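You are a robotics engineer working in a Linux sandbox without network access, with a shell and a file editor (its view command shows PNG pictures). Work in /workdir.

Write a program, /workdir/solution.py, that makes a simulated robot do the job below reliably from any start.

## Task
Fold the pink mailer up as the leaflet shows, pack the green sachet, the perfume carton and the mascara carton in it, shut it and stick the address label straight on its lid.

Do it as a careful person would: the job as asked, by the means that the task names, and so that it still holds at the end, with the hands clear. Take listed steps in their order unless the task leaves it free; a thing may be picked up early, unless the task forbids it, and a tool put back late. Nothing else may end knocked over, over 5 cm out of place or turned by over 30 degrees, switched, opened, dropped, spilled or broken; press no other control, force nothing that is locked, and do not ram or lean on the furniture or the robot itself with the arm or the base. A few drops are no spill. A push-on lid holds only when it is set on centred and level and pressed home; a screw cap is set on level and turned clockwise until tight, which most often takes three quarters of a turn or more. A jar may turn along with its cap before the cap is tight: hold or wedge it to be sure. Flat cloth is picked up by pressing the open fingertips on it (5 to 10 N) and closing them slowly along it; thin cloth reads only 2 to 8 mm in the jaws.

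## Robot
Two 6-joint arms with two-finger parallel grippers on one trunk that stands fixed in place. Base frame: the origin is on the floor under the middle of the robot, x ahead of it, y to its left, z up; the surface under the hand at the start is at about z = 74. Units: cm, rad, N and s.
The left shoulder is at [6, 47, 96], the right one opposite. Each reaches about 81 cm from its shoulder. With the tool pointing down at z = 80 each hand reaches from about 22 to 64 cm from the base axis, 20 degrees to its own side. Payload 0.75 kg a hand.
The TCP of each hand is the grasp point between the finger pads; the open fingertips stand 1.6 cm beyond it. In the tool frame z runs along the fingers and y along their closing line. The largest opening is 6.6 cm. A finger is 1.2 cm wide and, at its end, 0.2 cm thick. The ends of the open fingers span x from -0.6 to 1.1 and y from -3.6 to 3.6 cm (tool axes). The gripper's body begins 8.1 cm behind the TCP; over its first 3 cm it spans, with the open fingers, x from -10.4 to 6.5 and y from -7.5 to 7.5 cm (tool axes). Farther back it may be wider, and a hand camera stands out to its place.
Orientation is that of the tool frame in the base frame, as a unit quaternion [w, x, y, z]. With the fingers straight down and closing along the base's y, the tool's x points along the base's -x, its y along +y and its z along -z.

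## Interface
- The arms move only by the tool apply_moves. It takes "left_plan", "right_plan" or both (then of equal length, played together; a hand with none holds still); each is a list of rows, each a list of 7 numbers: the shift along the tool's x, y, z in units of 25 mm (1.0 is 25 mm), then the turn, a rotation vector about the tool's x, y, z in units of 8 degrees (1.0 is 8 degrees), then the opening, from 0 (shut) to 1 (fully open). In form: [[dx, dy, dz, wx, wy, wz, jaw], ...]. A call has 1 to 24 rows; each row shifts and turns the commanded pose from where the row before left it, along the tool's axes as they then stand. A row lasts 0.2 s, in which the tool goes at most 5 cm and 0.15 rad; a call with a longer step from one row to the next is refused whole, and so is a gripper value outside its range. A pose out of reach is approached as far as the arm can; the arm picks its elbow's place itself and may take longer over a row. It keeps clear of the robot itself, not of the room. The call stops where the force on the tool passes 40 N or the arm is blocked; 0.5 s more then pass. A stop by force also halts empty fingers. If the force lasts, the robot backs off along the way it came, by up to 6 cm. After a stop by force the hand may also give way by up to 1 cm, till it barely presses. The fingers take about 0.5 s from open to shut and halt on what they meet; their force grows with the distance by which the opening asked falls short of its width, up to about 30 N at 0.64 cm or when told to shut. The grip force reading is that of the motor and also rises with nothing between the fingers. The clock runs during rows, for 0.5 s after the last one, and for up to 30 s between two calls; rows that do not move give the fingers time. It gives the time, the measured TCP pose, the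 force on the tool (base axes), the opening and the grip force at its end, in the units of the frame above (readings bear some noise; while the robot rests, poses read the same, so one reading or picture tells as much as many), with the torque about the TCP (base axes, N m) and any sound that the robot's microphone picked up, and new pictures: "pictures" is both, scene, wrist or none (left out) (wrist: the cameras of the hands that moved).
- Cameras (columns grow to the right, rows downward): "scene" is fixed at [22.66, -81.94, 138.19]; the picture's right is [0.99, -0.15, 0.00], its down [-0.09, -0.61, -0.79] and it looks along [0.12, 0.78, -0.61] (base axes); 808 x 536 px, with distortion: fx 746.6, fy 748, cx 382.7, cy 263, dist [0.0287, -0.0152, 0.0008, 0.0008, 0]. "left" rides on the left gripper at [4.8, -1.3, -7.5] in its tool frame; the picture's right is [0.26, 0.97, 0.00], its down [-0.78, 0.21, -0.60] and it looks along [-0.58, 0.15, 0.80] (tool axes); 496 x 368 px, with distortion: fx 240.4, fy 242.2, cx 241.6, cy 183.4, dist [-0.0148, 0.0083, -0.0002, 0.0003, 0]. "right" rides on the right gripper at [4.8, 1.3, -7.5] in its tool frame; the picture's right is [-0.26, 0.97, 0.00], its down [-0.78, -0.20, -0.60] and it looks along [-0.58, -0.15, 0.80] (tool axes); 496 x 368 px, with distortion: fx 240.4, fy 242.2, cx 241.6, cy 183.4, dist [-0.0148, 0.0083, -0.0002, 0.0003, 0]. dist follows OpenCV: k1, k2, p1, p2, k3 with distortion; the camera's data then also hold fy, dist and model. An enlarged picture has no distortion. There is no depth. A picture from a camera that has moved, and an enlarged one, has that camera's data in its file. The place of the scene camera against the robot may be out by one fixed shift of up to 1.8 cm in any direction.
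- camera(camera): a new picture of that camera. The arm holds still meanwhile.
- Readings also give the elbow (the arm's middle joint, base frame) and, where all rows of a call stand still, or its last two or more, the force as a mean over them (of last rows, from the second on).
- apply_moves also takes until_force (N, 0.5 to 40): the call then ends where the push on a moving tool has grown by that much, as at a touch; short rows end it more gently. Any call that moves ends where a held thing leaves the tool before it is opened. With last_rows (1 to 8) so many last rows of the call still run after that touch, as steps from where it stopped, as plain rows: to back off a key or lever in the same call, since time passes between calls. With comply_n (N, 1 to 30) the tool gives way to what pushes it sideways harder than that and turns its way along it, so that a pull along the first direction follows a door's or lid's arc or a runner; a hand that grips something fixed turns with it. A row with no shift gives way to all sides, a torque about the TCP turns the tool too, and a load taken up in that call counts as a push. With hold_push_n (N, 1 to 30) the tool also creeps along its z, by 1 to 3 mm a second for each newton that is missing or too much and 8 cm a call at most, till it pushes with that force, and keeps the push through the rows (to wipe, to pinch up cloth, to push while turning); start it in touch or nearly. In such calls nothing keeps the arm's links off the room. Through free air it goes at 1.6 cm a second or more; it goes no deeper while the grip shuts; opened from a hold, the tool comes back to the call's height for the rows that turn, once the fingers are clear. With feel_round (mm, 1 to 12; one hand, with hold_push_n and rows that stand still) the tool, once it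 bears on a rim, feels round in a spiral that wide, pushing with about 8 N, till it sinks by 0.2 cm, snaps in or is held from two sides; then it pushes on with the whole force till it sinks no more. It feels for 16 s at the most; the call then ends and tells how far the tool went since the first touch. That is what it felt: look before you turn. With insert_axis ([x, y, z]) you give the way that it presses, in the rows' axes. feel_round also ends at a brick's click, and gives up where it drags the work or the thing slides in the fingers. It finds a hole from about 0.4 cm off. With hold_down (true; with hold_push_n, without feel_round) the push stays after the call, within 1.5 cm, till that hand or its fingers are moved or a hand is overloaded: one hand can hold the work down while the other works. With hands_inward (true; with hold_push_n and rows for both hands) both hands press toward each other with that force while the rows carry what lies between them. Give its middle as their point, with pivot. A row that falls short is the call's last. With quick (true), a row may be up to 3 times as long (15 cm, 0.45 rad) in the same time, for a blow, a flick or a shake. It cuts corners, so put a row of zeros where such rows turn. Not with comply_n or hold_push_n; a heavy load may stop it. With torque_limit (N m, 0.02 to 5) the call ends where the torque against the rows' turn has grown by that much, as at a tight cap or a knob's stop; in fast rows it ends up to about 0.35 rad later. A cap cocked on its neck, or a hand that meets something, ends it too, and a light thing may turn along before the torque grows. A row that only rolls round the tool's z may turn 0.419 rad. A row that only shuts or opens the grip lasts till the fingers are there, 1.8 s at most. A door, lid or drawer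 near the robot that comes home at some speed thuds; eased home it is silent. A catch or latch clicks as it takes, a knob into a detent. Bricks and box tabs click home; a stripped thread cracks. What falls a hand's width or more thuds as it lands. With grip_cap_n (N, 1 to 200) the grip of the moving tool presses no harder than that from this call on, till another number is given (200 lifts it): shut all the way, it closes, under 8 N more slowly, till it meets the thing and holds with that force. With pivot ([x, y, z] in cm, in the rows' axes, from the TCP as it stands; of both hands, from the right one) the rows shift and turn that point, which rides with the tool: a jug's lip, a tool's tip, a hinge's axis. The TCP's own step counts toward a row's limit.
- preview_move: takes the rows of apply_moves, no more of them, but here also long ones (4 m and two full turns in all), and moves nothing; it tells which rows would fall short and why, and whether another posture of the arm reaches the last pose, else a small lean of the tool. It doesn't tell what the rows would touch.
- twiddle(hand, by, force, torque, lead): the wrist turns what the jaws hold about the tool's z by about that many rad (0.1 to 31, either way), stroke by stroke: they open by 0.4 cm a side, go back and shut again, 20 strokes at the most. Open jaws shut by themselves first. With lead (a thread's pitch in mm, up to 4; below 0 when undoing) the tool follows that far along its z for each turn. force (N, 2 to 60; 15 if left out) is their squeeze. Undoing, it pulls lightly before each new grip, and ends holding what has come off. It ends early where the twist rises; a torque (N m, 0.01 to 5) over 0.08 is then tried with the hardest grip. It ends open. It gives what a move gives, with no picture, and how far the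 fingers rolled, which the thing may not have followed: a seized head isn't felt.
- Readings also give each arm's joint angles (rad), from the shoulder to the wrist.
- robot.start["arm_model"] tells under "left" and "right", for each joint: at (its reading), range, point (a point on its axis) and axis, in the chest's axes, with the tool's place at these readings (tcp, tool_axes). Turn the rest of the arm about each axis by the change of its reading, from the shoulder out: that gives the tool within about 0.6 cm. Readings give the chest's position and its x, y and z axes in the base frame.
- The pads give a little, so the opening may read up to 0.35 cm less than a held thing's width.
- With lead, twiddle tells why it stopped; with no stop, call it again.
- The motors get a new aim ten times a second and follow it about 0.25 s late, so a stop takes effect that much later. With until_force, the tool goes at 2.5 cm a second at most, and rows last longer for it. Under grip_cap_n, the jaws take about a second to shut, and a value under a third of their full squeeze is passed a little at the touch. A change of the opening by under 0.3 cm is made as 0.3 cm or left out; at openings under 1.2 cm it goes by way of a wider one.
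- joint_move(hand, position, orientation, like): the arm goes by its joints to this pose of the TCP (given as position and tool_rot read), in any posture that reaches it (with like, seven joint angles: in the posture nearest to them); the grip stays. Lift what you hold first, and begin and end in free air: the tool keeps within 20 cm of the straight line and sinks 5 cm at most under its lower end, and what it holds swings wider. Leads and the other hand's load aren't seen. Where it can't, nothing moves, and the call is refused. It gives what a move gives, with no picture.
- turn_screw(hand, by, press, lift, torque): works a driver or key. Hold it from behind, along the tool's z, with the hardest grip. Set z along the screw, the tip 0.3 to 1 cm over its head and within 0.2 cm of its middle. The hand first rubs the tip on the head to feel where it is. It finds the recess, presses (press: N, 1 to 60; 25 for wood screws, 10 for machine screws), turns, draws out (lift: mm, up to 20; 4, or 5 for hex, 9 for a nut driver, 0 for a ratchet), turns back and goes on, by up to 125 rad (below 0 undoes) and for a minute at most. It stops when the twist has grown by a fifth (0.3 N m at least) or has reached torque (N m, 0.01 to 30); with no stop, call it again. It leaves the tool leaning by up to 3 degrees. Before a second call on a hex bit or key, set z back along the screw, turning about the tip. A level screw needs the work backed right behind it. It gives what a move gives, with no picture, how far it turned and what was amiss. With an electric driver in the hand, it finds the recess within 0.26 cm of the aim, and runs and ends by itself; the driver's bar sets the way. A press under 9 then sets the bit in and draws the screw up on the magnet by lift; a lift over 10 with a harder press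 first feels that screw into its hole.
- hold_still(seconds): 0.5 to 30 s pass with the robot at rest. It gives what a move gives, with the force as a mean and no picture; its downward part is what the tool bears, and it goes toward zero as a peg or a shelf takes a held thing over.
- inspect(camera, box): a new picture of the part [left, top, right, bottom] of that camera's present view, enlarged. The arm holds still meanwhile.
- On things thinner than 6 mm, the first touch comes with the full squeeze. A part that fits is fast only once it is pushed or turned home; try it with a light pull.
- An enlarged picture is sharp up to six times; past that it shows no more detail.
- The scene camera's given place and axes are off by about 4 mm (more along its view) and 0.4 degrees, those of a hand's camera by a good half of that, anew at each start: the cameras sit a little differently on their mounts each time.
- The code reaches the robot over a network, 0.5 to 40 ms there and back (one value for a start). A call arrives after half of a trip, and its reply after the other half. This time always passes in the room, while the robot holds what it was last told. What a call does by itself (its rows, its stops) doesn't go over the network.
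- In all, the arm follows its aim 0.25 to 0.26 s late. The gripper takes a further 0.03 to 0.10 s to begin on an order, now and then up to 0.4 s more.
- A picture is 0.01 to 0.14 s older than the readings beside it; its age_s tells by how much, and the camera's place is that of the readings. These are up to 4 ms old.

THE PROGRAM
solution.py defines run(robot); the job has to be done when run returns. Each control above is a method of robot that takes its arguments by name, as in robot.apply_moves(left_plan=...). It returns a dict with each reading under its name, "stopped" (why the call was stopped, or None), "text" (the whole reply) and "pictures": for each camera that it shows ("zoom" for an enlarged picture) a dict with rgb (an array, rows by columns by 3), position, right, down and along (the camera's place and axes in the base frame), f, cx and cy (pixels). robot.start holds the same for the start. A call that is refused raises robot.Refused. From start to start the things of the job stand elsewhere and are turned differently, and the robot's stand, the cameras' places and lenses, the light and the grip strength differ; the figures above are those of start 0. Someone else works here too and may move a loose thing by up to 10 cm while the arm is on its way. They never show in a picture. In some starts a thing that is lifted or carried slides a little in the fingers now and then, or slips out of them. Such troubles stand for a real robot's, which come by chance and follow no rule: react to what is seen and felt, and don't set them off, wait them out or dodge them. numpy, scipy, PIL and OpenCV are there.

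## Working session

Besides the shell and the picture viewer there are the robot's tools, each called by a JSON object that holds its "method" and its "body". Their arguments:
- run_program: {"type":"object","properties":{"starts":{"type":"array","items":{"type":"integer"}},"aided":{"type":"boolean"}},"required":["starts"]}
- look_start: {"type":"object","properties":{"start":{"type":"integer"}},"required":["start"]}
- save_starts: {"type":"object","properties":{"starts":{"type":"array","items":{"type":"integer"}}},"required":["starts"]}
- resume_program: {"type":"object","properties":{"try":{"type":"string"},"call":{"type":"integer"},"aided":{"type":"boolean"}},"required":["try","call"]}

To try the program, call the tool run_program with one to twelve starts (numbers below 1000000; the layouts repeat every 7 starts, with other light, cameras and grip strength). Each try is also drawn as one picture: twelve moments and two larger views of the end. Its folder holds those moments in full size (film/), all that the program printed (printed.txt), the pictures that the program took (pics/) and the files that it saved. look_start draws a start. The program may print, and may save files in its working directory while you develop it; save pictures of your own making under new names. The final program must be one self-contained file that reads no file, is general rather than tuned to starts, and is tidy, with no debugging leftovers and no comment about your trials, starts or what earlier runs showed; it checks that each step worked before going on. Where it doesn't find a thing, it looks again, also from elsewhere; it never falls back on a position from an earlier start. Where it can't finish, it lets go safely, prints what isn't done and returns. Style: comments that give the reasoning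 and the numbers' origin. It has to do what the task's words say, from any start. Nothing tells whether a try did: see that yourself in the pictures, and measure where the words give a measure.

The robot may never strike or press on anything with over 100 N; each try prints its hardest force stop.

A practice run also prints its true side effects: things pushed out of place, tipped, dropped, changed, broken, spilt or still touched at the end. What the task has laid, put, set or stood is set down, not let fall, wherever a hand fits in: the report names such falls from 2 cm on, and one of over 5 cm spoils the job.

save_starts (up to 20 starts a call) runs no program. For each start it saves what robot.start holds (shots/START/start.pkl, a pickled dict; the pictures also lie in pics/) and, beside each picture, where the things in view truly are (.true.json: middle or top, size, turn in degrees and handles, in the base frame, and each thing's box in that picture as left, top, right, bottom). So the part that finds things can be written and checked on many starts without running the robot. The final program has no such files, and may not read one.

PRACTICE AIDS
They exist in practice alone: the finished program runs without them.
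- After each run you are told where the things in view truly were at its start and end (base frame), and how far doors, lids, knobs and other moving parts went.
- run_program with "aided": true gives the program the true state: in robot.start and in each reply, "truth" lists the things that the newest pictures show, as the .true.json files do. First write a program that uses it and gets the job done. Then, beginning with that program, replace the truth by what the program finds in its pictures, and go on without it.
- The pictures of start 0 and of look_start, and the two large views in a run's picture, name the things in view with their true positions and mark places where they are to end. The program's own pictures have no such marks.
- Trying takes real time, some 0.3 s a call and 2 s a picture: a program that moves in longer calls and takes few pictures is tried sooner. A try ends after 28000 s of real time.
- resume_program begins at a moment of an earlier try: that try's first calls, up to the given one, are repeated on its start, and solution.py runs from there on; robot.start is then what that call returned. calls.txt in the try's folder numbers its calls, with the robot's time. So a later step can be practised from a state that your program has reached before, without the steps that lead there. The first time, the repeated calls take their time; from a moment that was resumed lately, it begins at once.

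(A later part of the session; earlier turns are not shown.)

```bash
cd /workdir && wc -l dev/p*.py
```

```text
  100 dev/p1_motion.py
  135 dev/p2_model.py
  140 dev/p3_view.py
  234 dev/p4_belief.py
  113 dev/p4b_things.py
  189 dev/p5_rig.py
  102 dev/p5b_park.py
  479 dev/p6_fold.py
  125 dev/p7_shut.py
  238 dev/p8_goods.py
   66 dev/p9_job.py
   10 dev/pk.py
   13 dev/pr.py
 1944 total
```

```bash
cd /workdir/dev && cat p6_fold.py
```

```text
BENCH = vec(38.5, 1.0, 0.0)     # x, y, yaw at which both arms reach every panel and clear the stand
BACK_BENCH = vec(37.3, 1.5, rad(2))
SIDE_BENCH = {"right": vec(37, 3, 0), "left": vec(36, -0.5, 0)}
FLOOR_SPOT, FLOOR_LEAN = (-1, 2.6), (88, 19, 270)


def press(rig, hand, place, lean, force, jaw=0, above=3.0):
    """Waypoints that bring a hand down on the card, to hold it to the table."""
    return [rig.at(hand, (*place, above), lean, jaw), rig.at(hand, (*place, 0.7), lean, jaw, step=2),
            rig.at(hand, (*place, 0.3), lean, jaw, push=(0, 0, -force), step=1)]


def swing(hinge, radius, angle, behind=0.0):
    """Distance out and height of a point on a panel raised by angle, or behind its outer face."""
    c, s = np.cos(rad(angle)), np.sin(rad(angle))
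    return hinge + radius * c + behind * s, HALF + radius * s - behind * c


def square_up(rig, goal):
    start = rig.belief.x[:3].copy()
    spots = {hand: ((3 if rig.folds(hand)["back"] < 45 else 0, 13), (90, 25, 90)) for hand in HANDS
             if sum(rig.folds(hand)[name] for name in ("outer", "top", "inner")) < 15}
    for hand in [hand for hand in HANDS if hand not in spots][:1]:
        rig.queue(hand, [rig.at(hand, (*place, 11), FLOOR_LEAN, 0) for place in ((-3, 14), FLOOR_SPOT)])
        spots[hand] = FLOOR_SPOT, FLOOR_LEAN
    rig.plan({hand: press(rig, hand, place, (lean[0] + SIDE[hand] * deg(start[2]), *lean[1:]), 14) for hand, (place, lean) in spots.items()})
    steps = int(max(norm((goal - start)[:2]), 13 * abs(start[2] - goal[2])) / 1.5) + 1
    for t in np.arange(1, steps + 1) / steps:
        x, y, yaw = start + (goal - start) * t
        for hand, (place, lean) in spots.items():
            way = rig.way[hand]
            tip = rig.at(hand, (*place, 0.3), lean, 0, frame=(vec(x, y, TABLE), rz(yaw))).tip
            drag = 6 * (tip - way.tip) / norm(tip - way.tip)
            rig.queue(hand, [way._replace(tip=tip, push=drag - 14 * UP, step=2)])
    rig.pause(2)
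    rig.plan({hand: rise(rig, hand, 5) for hand in spots})
    rig.expect_pose(goal)


def bring_to(rig, goal, slack):
    """Drag the mailer until it stands within slack (cm; 3 degrees count as one) of a bench."""
    for _ in range(6):
        if norm((rig.belief.x[:3] - goal) * (1, 1, 20)) < slack:
            return
        square_up(rig, goal)
        withdraw(rig)
    raise Blocked("the mailer would not be moved")


def hold(rig, hand, place, lean, force=15):
    """Press the card to the table with the shut fingertips, once the hand hovers over the place."""
    rig.plan({hand: press(rig, hand, place, lean, 10)[1:]})
    rig.pause(1)
    brace(rig, hand, np.zeros(3), force)


def brace(rig, hand, against, force=15):
    """The holder pushes back by most of what the other hand pushes; the table's friction takes the rest."""
    rig.queue(hand, [rig.way[hand]._replace(push=-0.6 * against * vec(1, 1, 0) - force * UP)])


def check_pinch(rig, hand, layers, what):
    """Shut jaws read 0.2 cm on one layer of card and 0.6 cm on two."""
    if rig.width(hand) < 0.3 * layers - 0.2:
        raise Blocked(f"the {hand} hand missed {what}")


def blend(start, goal, t):
    return {**start, **{name: start[name] + (angle - start[name]) * t for name, angle in goal.items()}}


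Edge = namedtuple("Edge", "panel u v lean finger")
FRONT_EDGE = Edge("front", -11.9, 3, lambda angle: tool(0, 5, -90), -1)
WING_EDGE = Edge("wing", 17.4, 13.55, lambda angle: ry(-rad(ramp(angle, (5, 30), (13, 20)))) @ tool(90, 5, 90), 1)
SIDE_EDGE = Edge("inner", 0, 22.33, lambda angle: tool(90, ramp(angle, (15, 50), (5, 20)), 90), 1)
PRY_PUSH = 13


def edge_at(edge, folds):
    """The place of an edge, the way from its hinge out to it when flat, and the angle by which its panel has risen."""
    p, R = locate(folds, *edge[:3])
    away = AWAY[panel_index("left", edge.panel)]
    return p, away, (deg(np.arctan2(R[2] @ away, away @ R @ away)) + 45) % 360 - 45


def over_edge(rig, hand, edge, above=4.0, step=4.0):
    p, away, angle = edge_at(edge, rig.folds(hand))
    return rig.at(hand, p + 1.3 * away + above * UP, edge.lean(angle), 1, edge.finger, step=step)


def pry(rig, hand, edge, goal):
    """One open finger's pad pushes level against a panel's edge and carries it up by friction."""
    folds = rig.folds(hand)
    (start, away, first), last = edge_at(edge, folds), edge_at(edge, blend(folds, goal, 1))[2]
    bite, force = np.clip(start[2] - HALF, 0, 1.7), PRY_PUSH * ramp(first, (2, 5), (1, 0.85))

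    def at(angle, clear, push, step):
        p, lean = edge_at(edge, blend(folds, goal, (angle - first) / (last - first)))[0], edge.lean(angle)
        depth, pad = ramp(angle, (35, 70), (bite, 1.7)), lean[:, 2] @ away / lean[2, 2]
        p += away * (clear - depth * min(pad, np.tan(rad(90 - max(angle, 1))))) - UP * (depth + HALF)
        return rig.at(hand, (*p[:2], max(p[2], 0.05)), lean, 1, edge.finger, push, step)

    def inward(angle):
        return -away * force * (ramp(angle, (3, 6, 20, 30, 45, 90), (0.85, 1, 1, 0.85, 0.65, 0.4))
                                * ramp(angle - first, (0, 30), (ramp(first, (5, 30), (1, 0.2)), 1)))

    down = -6 * UP * (bite < 1.5)
    rig.plan({hand: [over_edge(rig, hand, edge, 0.4 - bite, 2), at(first, 1.1, down, 1)]})
    rig.play()
    down *= ramp(rig.last[hand + "_wrist_force"][2], (3, 9), (2.2, 1))     # friction in the joints may have kept it off the table
    rig.queue(hand, [at(first, 1.1, down, 1), at(first, 0, inward(first) + down, 0.4)])
    brace(rig, OTHER[hand], rig.way[hand].push)
    rig.play()
    if (rig.pose(hand)[0] - rig.way[hand].tip)[:2] @ rig.way[hand].push[:2] > 2 * norm(inward(first)):
        raise Blocked(f"the {hand} finger rode over the edge")
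    angle = first
    while angle < last:
        angle = min(last, angle + np.clip(0.35 * angle, 2.5, 12))
        rig.queue(hand, [at(angle, 0, inward(angle) + UP * ramp(angle, (10, 20), (1, -1)), 0.4 if angle < 30 else 0.9)])
        brace(rig, OTHER[hand], rig.way[hand].push)
        rig.pause(0)
    rig.expect(hand, **goal)
    rig.play(chunk=8)


def sprung(folds):
    """Where creases come to rest after being folded this far."""
    return {name: max(0, 0.55 * (angle - 11)) for name, angle in folds.items()}


def let_go(rig, hand, edge, goal):
    """Ease the panel back to where it will rest, and lift the finger clear."""
    brace(rig, OTHER[hand], np.zeros(3))
    rig.expect(hand, **sprung(goal))
    rig.plan({hand: [over_edge(rig, hand, edge, above, 1.5) for above in (0, 3)]})
    rig.plan({OTHER[hand]: rise(rig, OTHER[hand], 2)})


def lift_edge(rig, hand, edge, goal, spot, lean, enough):
    """Pry until the edge rests at least this high. A finger that slips off leaves a slight set, which
    gives the next try a deeper bite."""
    holder = OTHER[hand]
    for attempt in range(7):
        rig.plan({hand: [over_edge(rig, hand, edge)], holder: [rig.at(holder, (*spot, 3), lean, 0)]})
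        rig.look()
        if edge_at(edge, rig.folds(hand))[0][2] - HALF >= enough + (0 if attempt else 0.5):
            return
        try:
            hold(rig, holder, spot, lean)
            pry(rig, hand, edge, goal)
        except Blocked as stop:
            print(f"prying the {edge.panel} panel again: {stop}")
        let_go(rig, hand, edge, goal)
    raise Blocked(f"the {edge.panel} panel would not lift")


def crease_front(rig):
    lean = (95, 44, 90)
    bring_to(rig, BENCH, 1)
    rig.plan({"left": [rig.at("left", (-6, 6, 10), FRONT_EDGE.lean(0), 1)], "right": [rig.at("right", (4.5, 9, 6), lean, 0)]})
    lift_edge(rig, "left", FRONT_EDGE, {"front": 33}, (4.5, -0.5), lean, 0.3)


def crease_wing(rig):
    lean = (80, 40, 90)
    bring_to(rig, BACK_BENCH, 1.2)
    rig.plan({"left": [rig.at("left", (4, 14, 10), (70, 20, 40), 1)], "right": [rig.at("right", (8, 5, 6), lean, 0)]})
    lift_edge(rig, "left", WING_EDGE, {"wing": 45}, (17, 3), lean, 0.9)


def raise_back(rig):
    hand, holder, low, spot, radius = "left", "right", (10, 41, -90), (0.0, -3), 10.8
    u, start = 5.66 + radius, rig.folds(hand)["back"]

    def lean(angle):
        bend, skew = ramp(angle, (0, 40, 95), (34, 26, 0)), ramp(angle, (0, 40, 95, 125, 148), (-3, 10, 26, 26, 33))
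        return ry(-rad(min(angle, 141))) @ rx(rad(bend)) @ rz(-rad(skew)) @ tool(90, 90, 270)

    def at(angle, jaw=1, push=None, step=1.8, v=8.2):
        out, z = swing(5.66, radius, angle, HALF)
        if push is None:
            push = (-3 * np.sin(rad(angle)), -2, 3 * np.cos(rad(angle)))
        return rig.at(hand, (out, v, z), lean(angle), jaw, -1, push=push, step=step)

    rig.plan({hand: [rig.at(hand, (u, 16, 12), (90, 40, 130), 1), rig.at(hand, (u, 17, 9), lean(0), 1, -1)],
              holder: [rig.at(holder, (2, 9, 9), (60, 25, -30), 0), rig.at(holder, (0, 3, 8), (10, 25, -90), 0), rig.at(holder, (*spot, 3), low, 0)]})
    rig.look()
    if start < 15:
        rig.plan({hand: [rig.at(hand, (u, 14.5, 0.6), lean(0), 1, -1, step=2)]})
        way_in = [rig.at(hand, (u, v, 0.05), lean(0), 1, -1, push=(0, -inward, -2), step=0.9) for v, inward in ((13.5, 0), (8.4, 3))]
    else:
        way_in = [at(start - 10, v=17, step=3), at(start - 10)]
    hold(rig, holder, spot, low, 13)
    rig.plan({hand: way_in})
    rig.pause(1)
    rig.play()
    rig.plan({hand: [at(angle) for angle in (6, 15, 25, 40, 60, 78, 93, 104) if angle > start - 10]})
    rig.expect(hand, back=104, wing=10)
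    rig.play()
    rig.plan({hand: [at(104, jaw, v=5.8) for jaw in (1, 0.75, 0.5, 0.25, 0)]})
    rig.pause(2)

    def held(angle, force, step=1.8):
        return at(angle, 0, (0, -0.2 * force, -force), step, 5.8)

    rig.plan({hand: [held(106, 9)]})
    rig.play()
    check_pinch(rig, hand, 1, "the lid")
    rig.plan({holder: rise(rig, holder, 1)})
    rig.pause(1)
    rig.play()
    rig.plan({holder: [rig.at(holder, (-4.5, -1, 2.5), (10, 37, -90), 0), rig.at(holder, (-4.5, 20, 5), (10, 33, -90), 0)]})
    rig.play()
    for angle, force in ((125, 9), (141, 10), (148, 12)):
        rig.plan({hand: [held(angle, force, 1)]})
        rig.expect(hand, back=angle)
        rig.play()
    rig.call("hold_still", seconds=6)
    rig.plan({hand: [held(angle, force) for angle, force in ((125, 9), (110, 8), (95, 6), (85, 3))]})
    rig.expect(hand, back=85, back_ear=-10)
    rig.expect(holder, back_ear=-10)
    rig.play()
    out, z = swing(5.66, radius, 84)
    rig.plan({hand: [rig.at(hand, (out, 5.8, z), lean(84), 0.7)]})
    rig.pause(2)
    rig.plan({hand: [rig.at(hand, (out, 17, z + 5), lean(84), 0.7)]})


def raise_front(rig):
    hand, holder, spot, lean = "left", "right", (2, 7.6), (85, 43, 90)
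    edge = FRONT_EDGE._replace(v=-2.3)
    bring_to(rig, BENCH, 1.2)
    rig.plan({hand: [rig.at(hand, (-7, 12, 12), edge.lean(0), 1)], holder: [rig.at(holder, (-1, 16, 9), lean, 0)]})
    rig.plan({hand: [over_edge(rig, hand, edge)], holder: [rig.at(holder, (*spot, 3), lean, 0)]})
    rig.look()
    hold(rig, holder, spot, lean)
    pry(rig, hand, edge, {"front": 85})

    def go(angle, force):
        p, R = locate({"front": angle}, "front", -10.2, edge.v, HALF)
        rig.queue(hand, [rig.at(hand, p, (0, ramp(angle, (90, 130), (5, 15)), -90), ramp(angle, (100, 140), (1, 0.3)), -1, force * R[:, 2], 1.2)])
        brace(rig, holder, rig.way[hand].push)
        rig.pause(0)

    for angle in (100, 115, 130, 140, 148):
        go(angle, 7)
    rig.expect(hand, front=146)
    rig.play()
    rig.call("hold_still", seconds=6)
    for angle, force in ((130, 4), (110, 2), (90, 0), (70, 0)):
        go(angle, force)
    for side in HANDS:
        rig.expect(side, front=84, front_ear=-12)
    rig.plan({hand: rise(rig, hand, 5), holder: [rig.at(holder, (0, 9, 3), lean, 0)]})


EAR_IN = 75


def take_places(rig, hand, way):
    """From the parked hands: this one turns beside the box and goes to its way, the other hovers over the floor."""
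    holder = OTHER[hand]
    rig.plan({hand: [way._replace(tip=rig.at(hand, (-4, 19, 13), FLOOR_LEAN, 0).tip), way],
              holder: [rig.at(holder, place, FLOOR_LEAN, 0) for place in ((-3, 14, 12), (*FLOOR_SPOT, 9), (*FLOOR_SPOT, 3))]})


def fold_ear(rig, hand, ear):
    end, jaws, azimuths = (1, (0.6, 0.35, 0.5), (98, 86, 71)) if ear == "back ear" else (-1, (0.6, 0, 0), (82, 82, 92))
    folds = rig.folds(hand)

    def at(angle, beyond=0.0, clear=0.0, force=0.0, step=1.5):
        radius = ramp(angle, (100, 150), (3.8, 3.2)) + beyond
        p, R = locate({**folds, ear: angle}, ear, end * 6.8, 8.98 + radius, 0.2 + clear)
        lean = ramp(angle, (20, 100, 150), azimuths) + end * max(0, -angle), 53, ramp(angle, (80, 120), (0, 15 * (end > 0)))
        return rig.at(hand, (*p[:2], max(p[2], 1.3)), lean, ramp(angle, (50, 100, 150), jaws), end, force * R[:, 2], step)

    start = max(folds[ear] - 30, -14)
    rig.plan({hand: [way._replace(tip=way.tip + z * UP) for way, z in
                     ((at(start, 2.5, 1.3, step=4), 2.7), (at(start, clear=1.3), 1.5), (at(start, clear=1.3), 0))]})
    rig.play()
    rig.plan({hand: [at(a, force=2) for a in np.linspace(start, 152, 9)]})
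    rig.expect(hand, **{ear: 152})
    rig.play(chunk=3)
    rig.call("hold_still", seconds=4)
    rig.plan({hand: [at(a) for a in (130, 100)] + [rig.at(hand, (0, 16, 5), (90, 52, 0), rig.way[hand].jaw, step=3)]})
    rig.expect(hand, **{ear: 90})
    rig.play()


def fold_ears(rig, hand):
    bring_to(rig, BENCH, 2)
    take_places(rig, hand, rig.at(hand, (0, 16, 6), (90, 52, 0), 0.8))
    rig.look()
    hold(rig, OTHER[hand], FLOOR_SPOT, FLOOR_LEAN)
    for ear in ("back ear", "front ear"):
        if rig.folds(hand)[ear] < EAR_IN:
            fold_ear(rig, hand, ear)
    rig.expect(hand, front=76, back=69)


def straighten(rig, hand):
    holder, lean = OTHER[hand], (90, 19, 270)
    take_places(rig, hand, rig.at(hand, (-9, 9, 10), lean, 0))
    hold(rig, holder, FLOOR_SPOT, FLOOR_LEAN)

    def front(angle, step):
        return rig.at(hand, locate({"front": angle}, "front", -10.3, 7, 0.8)[0], lean, 0, step=step)

    def back(angle, v, step):
        return rig.at(hand, locate({"back": angle, "lid": 0, "wing": 0}, "wing", 18, v, 0.8)[0], lean, 0, step=step)

    rig.plan({hand: [front(60, 3), front(95, 1)]})
    rig.play()
    rig.call("hold_still", seconds=3)
    rig.plan({hand: [front(70, 0.7), rig.at(hand, (-8, 12, 10), lean, 0), rig.at(hand, (-2, 17, 12), lean, 0), back(52, 16.5, 4), back(52, 12, 3), back(93, 12, 1.5)]})
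    rig.play()
    rig.call("hold_still", seconds=3)
    rig.plan({hand: [back(72, 12, 0.7), back(68, 17, 3)]})
    rig.expect(hand, front=86, back=85)


def crease_side(rig, hand):
    take_places(rig, hand, over_edge(rig, hand, SIDE_EDGE, above=7))
    lift_edge(rig, hand, SIDE_EDGE, {"outer": 10, "top": 45, "inner": 45}, FLOOR_SPOT, FLOOR_LEAN, 3.5)


def lift_side(rig, hand):
    holder = OTHER[hand]

    def at(outer, inner, jaw, clear=0.0, beyond=0.0, step=1.5):
        p, R = locate({"outer": outer, "top": 0, "inner": inner}, "inner", 0, 20.2 + beyond, clear)
        return rig.at(hand, p, (90, 90 - outer - inner, 90), jaw, step=step)

    def deep(outer, top, jaw, beyond=0.0, step=1.5):
        p, R = locate({"outer": outer, "top": top}, "top", -3.8, 15.15 + beyond)
        return rig.at(hand, p, R @ rz(rad(10)) @ tool(90, 90, 90), jaw, step=step)

    folds = rig.folds(hand)
    risen = np.clip(folds["outer"], 0, 28)
    start = partial(at, risen, np.clip(edge_at(SIDE_EDGE, folds)[2] + 28, 52, 70) - risen)
    rig.plan({hand: [start(1, 1.2, 5, 3)]})
    hold(rig, holder, FLOOR_SPOT, FLOOR_LEAN)
    rig.plan({hand: [start(1, 1.2, -0.3), start(0.6, 0.5), start(0.3), start(0)]})
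    rig.pause(2)
    rig.play()
    check_pinch(rig, hand, 1, "the inner wall")
    rig.plan({hand: [at(outer, inner, 0) for outer, inner in ((max(risen, 10), 76), (28, 58), (42, 38), (60, 10))]})
    rig.expect(hand, outer=60, inner=10)
    rig.play()
    rig.plan({hand: [at(42, 5, 0), at(42, 5, 0.8)]})
    rig.pause(2)
    rig.expect(hand, outer=30, top=0, inner=20)
    rig.look()
    rig.plan({hand: [deep(42, 0, jaw) for jaw in (0.8, 0.5, 0.25, 0)]})
    rig.pause(2)
    rig.expect(hand, outer=42, inner=0)
    rig.play()
    rig.plan({hand: [deep(outer, top, 0, 0.5 * min(top / 88, 1)) for outer, top in ((36, 20), (24, 42), (9, 70), (3, 102))]})
    rig.expect(hand, outer=3, top=102)
    rig.play()
    rig.call("hold_still", seconds=6)
    rig.plan({hand: [deep(outer, top, 0, 0.5) for outer, top in ((30, 70), (50, 55))]})
    rig.expect(hand, outer=50, top=55)
    rig.play()
    rig.plan({hand: [deep(32, 60, 0, 0.5), deep(32, 60, 0.8, 0.5)]})
    rig.pause(2)
    rig.plan({hand: [deep(32, 60, 0.8, 9, 3)]})
    rig.expect(hand, outer=25, top=56, inner=22)
    rig.look()


def side_way(rig, hand, v, z, tilt, width, inward=0.0, down=0.0, step=1.0):
    lean = rx(-rad(tilt)) @ ry(-rad(ramp(tilt, (10, 40, 55), (20, 10, 5)))) @ tool(90, 0, 90)
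    return rig.at(hand, (-1.0, v, z), lean, width / (2 * HALF_OPEN), 1, (0, -inward, -down), step)


def raise_side(rig, hand):
    at = partial(side_way, rig, hand)
    rig.plan({hand: [at(19, 9, 30, 0, step=3), at(17.7, 1.5, 30, 0, step=2), at(15, 1.2, 38, 0)]})
    rig.play()
    rig.plan({hand: [at(13.5, 1.5, 42, 0, 1), at(11.5, 3.6, 42, 0, 2), at(9.5, 4.3, 42, 0, 3)]})
    rig.expect(hand, outer=90)
    rig.play()
    rig.call("hold_still", seconds=5)
    rig.plan({hand: [at(12, 4, 42, 0), at(15.5, 3.4, 42, 0), at(17.2, 3.4, 48, 4.8, step=2)]})
    rig.expect(hand, outer=50)
    rig.look()


def roll_side(rig, hand):
    holder, at = OTHER[hand], partial(side_way, rig, hand)
    rig.plan({hand: [at(v, z, tilt, 4.8, 1.5) for v, z, tilt in ((14, 3.4, 55), (12, 3.5, 55), (10.7, 3.8, 53))]
              + [at(9.5, 3.9, 48, 4.8, 2.5)]})
    rig.expect(hand, outer=90, inner=35)
    rig.play()
    rig.plan({hand: [at(9.5, 3.8, 33, 4.8, 2.5), at(9.5, 3.7, 18, 4.6, 2.5), at(9.5, 3.7, 18, 4.6)]})
    rig.expect(hand, top=70, inner=47)
    rig.play()
    rig.plan({holder: rise(rig, holder, 8) + [rig.at(holder, (-3, 14, 11), FLOOR_LEAN, 0)]})
    rig.play()


def lock_side(rig, hand):
    """Squeeze the inner wall home and drag it down until both of its tabs click into the floor."""
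    at, clicks = partial(side_way, rig, hand), rig.clicks

    def nip(z, tilt, width, down=0.0):
        return at(9.5 + (z - 6.5) * np.tan(rad(tilt)), z, tilt, width, 0, down, 0.6)

    rig.plan({hand: [at(9.5, 3.3, 5, 4), nip(2.8, -6, 3.4)]})
    for squeeze, grip in ((1.45, 9), (0, 12), (1.45, 14)):
        rig.plan({hand: [nip(2.6, -15, 2.8), nip(2.5, -15, 2.3)]})
        rig.expect(hand, top=75, inner=100)
        rig.play(grip_cap_n=200)
        rig.plan({hand: [nip(2.4, -15, 2, 3)._replace(jaw=squeeze / (2 * HALF_OPEN))]})
        rig.pause(3)
        rig.play()
        if rig.clicks < clicks + 2:
            rig.plan({hand: [nip(z, -15, 2.2, down)._replace(jaw=0) for z, down in ((2.1, 10), (1.3, 10 + grip))]})
            rig.pause(2)
            rig.play(grip_cap_n=grip)
        rig.plan({hand: [nip(1.5, -15, 2.8, 3)]})
        rig.pause(1)
        if rig.clicks >= clicks + 2:
            rig.plan({hand: [at(10.6, 2.5, -3, 4), at(11.3, 3, 0, 4.8), at(11.3, 9, 0, 4.8, step=2)]})
            rig.expect(hand, outer=90, top=82, inner=97)
            rig.play(grip_cap_n=200)
            return
    raise Blocked("the tabs did not click")


def unroll_side(rig, hand):
    """Back out the way the hand came, with the box held down: a wall that springs open would cling to the fingers."""
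    holder, at = OTHER[hand], partial(side_way, rig, hand)
    rig.plan({hand: [at(9.9, 2.8, -3, 3.6), at(9.8, 3.3, 5, 4), at(9.7, 3.6, 18, 4.6)]})
    rig.plan({holder: [rig.at(holder, (*FLOOR_SPOT, z), FLOOR_LEAN, 0) for z in (9, 3)]})
    rig.play(grip_cap_n=200)
    hold(rig, holder, FLOOR_SPOT, FLOOR_LEAN)
    rig.plan({hand: [at(9.7, 3.9, 48, 4.8), at(12, 3.5, 55, 4.8), at(17.2, 3.4, 48, 4.8, step=2)]})
    rig.expect(hand, outer=70, top=60, inner=80)
    rig.look()


def press_ridge(rig, hand):
    """Tabs that have only caught the rims of their slots go home under a push on the wall's top."""
    at, clicks = partial(side_way, rig, hand), rig.clicks
    rig.plan({hand: [at(15, 9, 25, 0, step=3)]})
    for v in (8.9, 8.55, 9.2):
        rig.plan({hand: [at(v, 8.2, 10, 0, step=2), at(v, 6.9, 10, 0, step=0.7), at(v, 6.6, 10, 0, down=20)]})
        rig.pause(2)
        rig.plan({hand: [at(v, 8.2, 10, 0)]})
        rig.play()
        if rig.clicks >= clicks + 2:
            break
    rig.expect(hand, outer=90, top=82, inner=97)


def fold_side(rig, hand):
    """Take a side wall on from wherever it has got to."""
    bring_to(rig, SIDE_BENCH[hand], 1.5)
    if rig.folds(hand)["top"] < 25:
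        crease_side(rig, hand)
        lift_side(rig, hand)
        if rig.folds(hand)["top"] < 25:
            raise Blocked("the top of the side wall did not crease")
    else:
        take_places(rig, hand, side_way(rig, hand, 20, 10, 30, 0, step=3))
        hold(rig, OTHER[hand], FLOOR_SPOT, FLOOR_LEAN)
    raise_side(rig, hand)
    roll_side(rig, hand)
    try:
        lock_side(rig, hand)
    except Blocked as stop:
        print(f"trouble locking the {hand} side wall: {stop}")
        unroll_side(rig, hand)
        if rig.folds(hand)["outer"] > 80:
            press_ridge(rig, hand)
```

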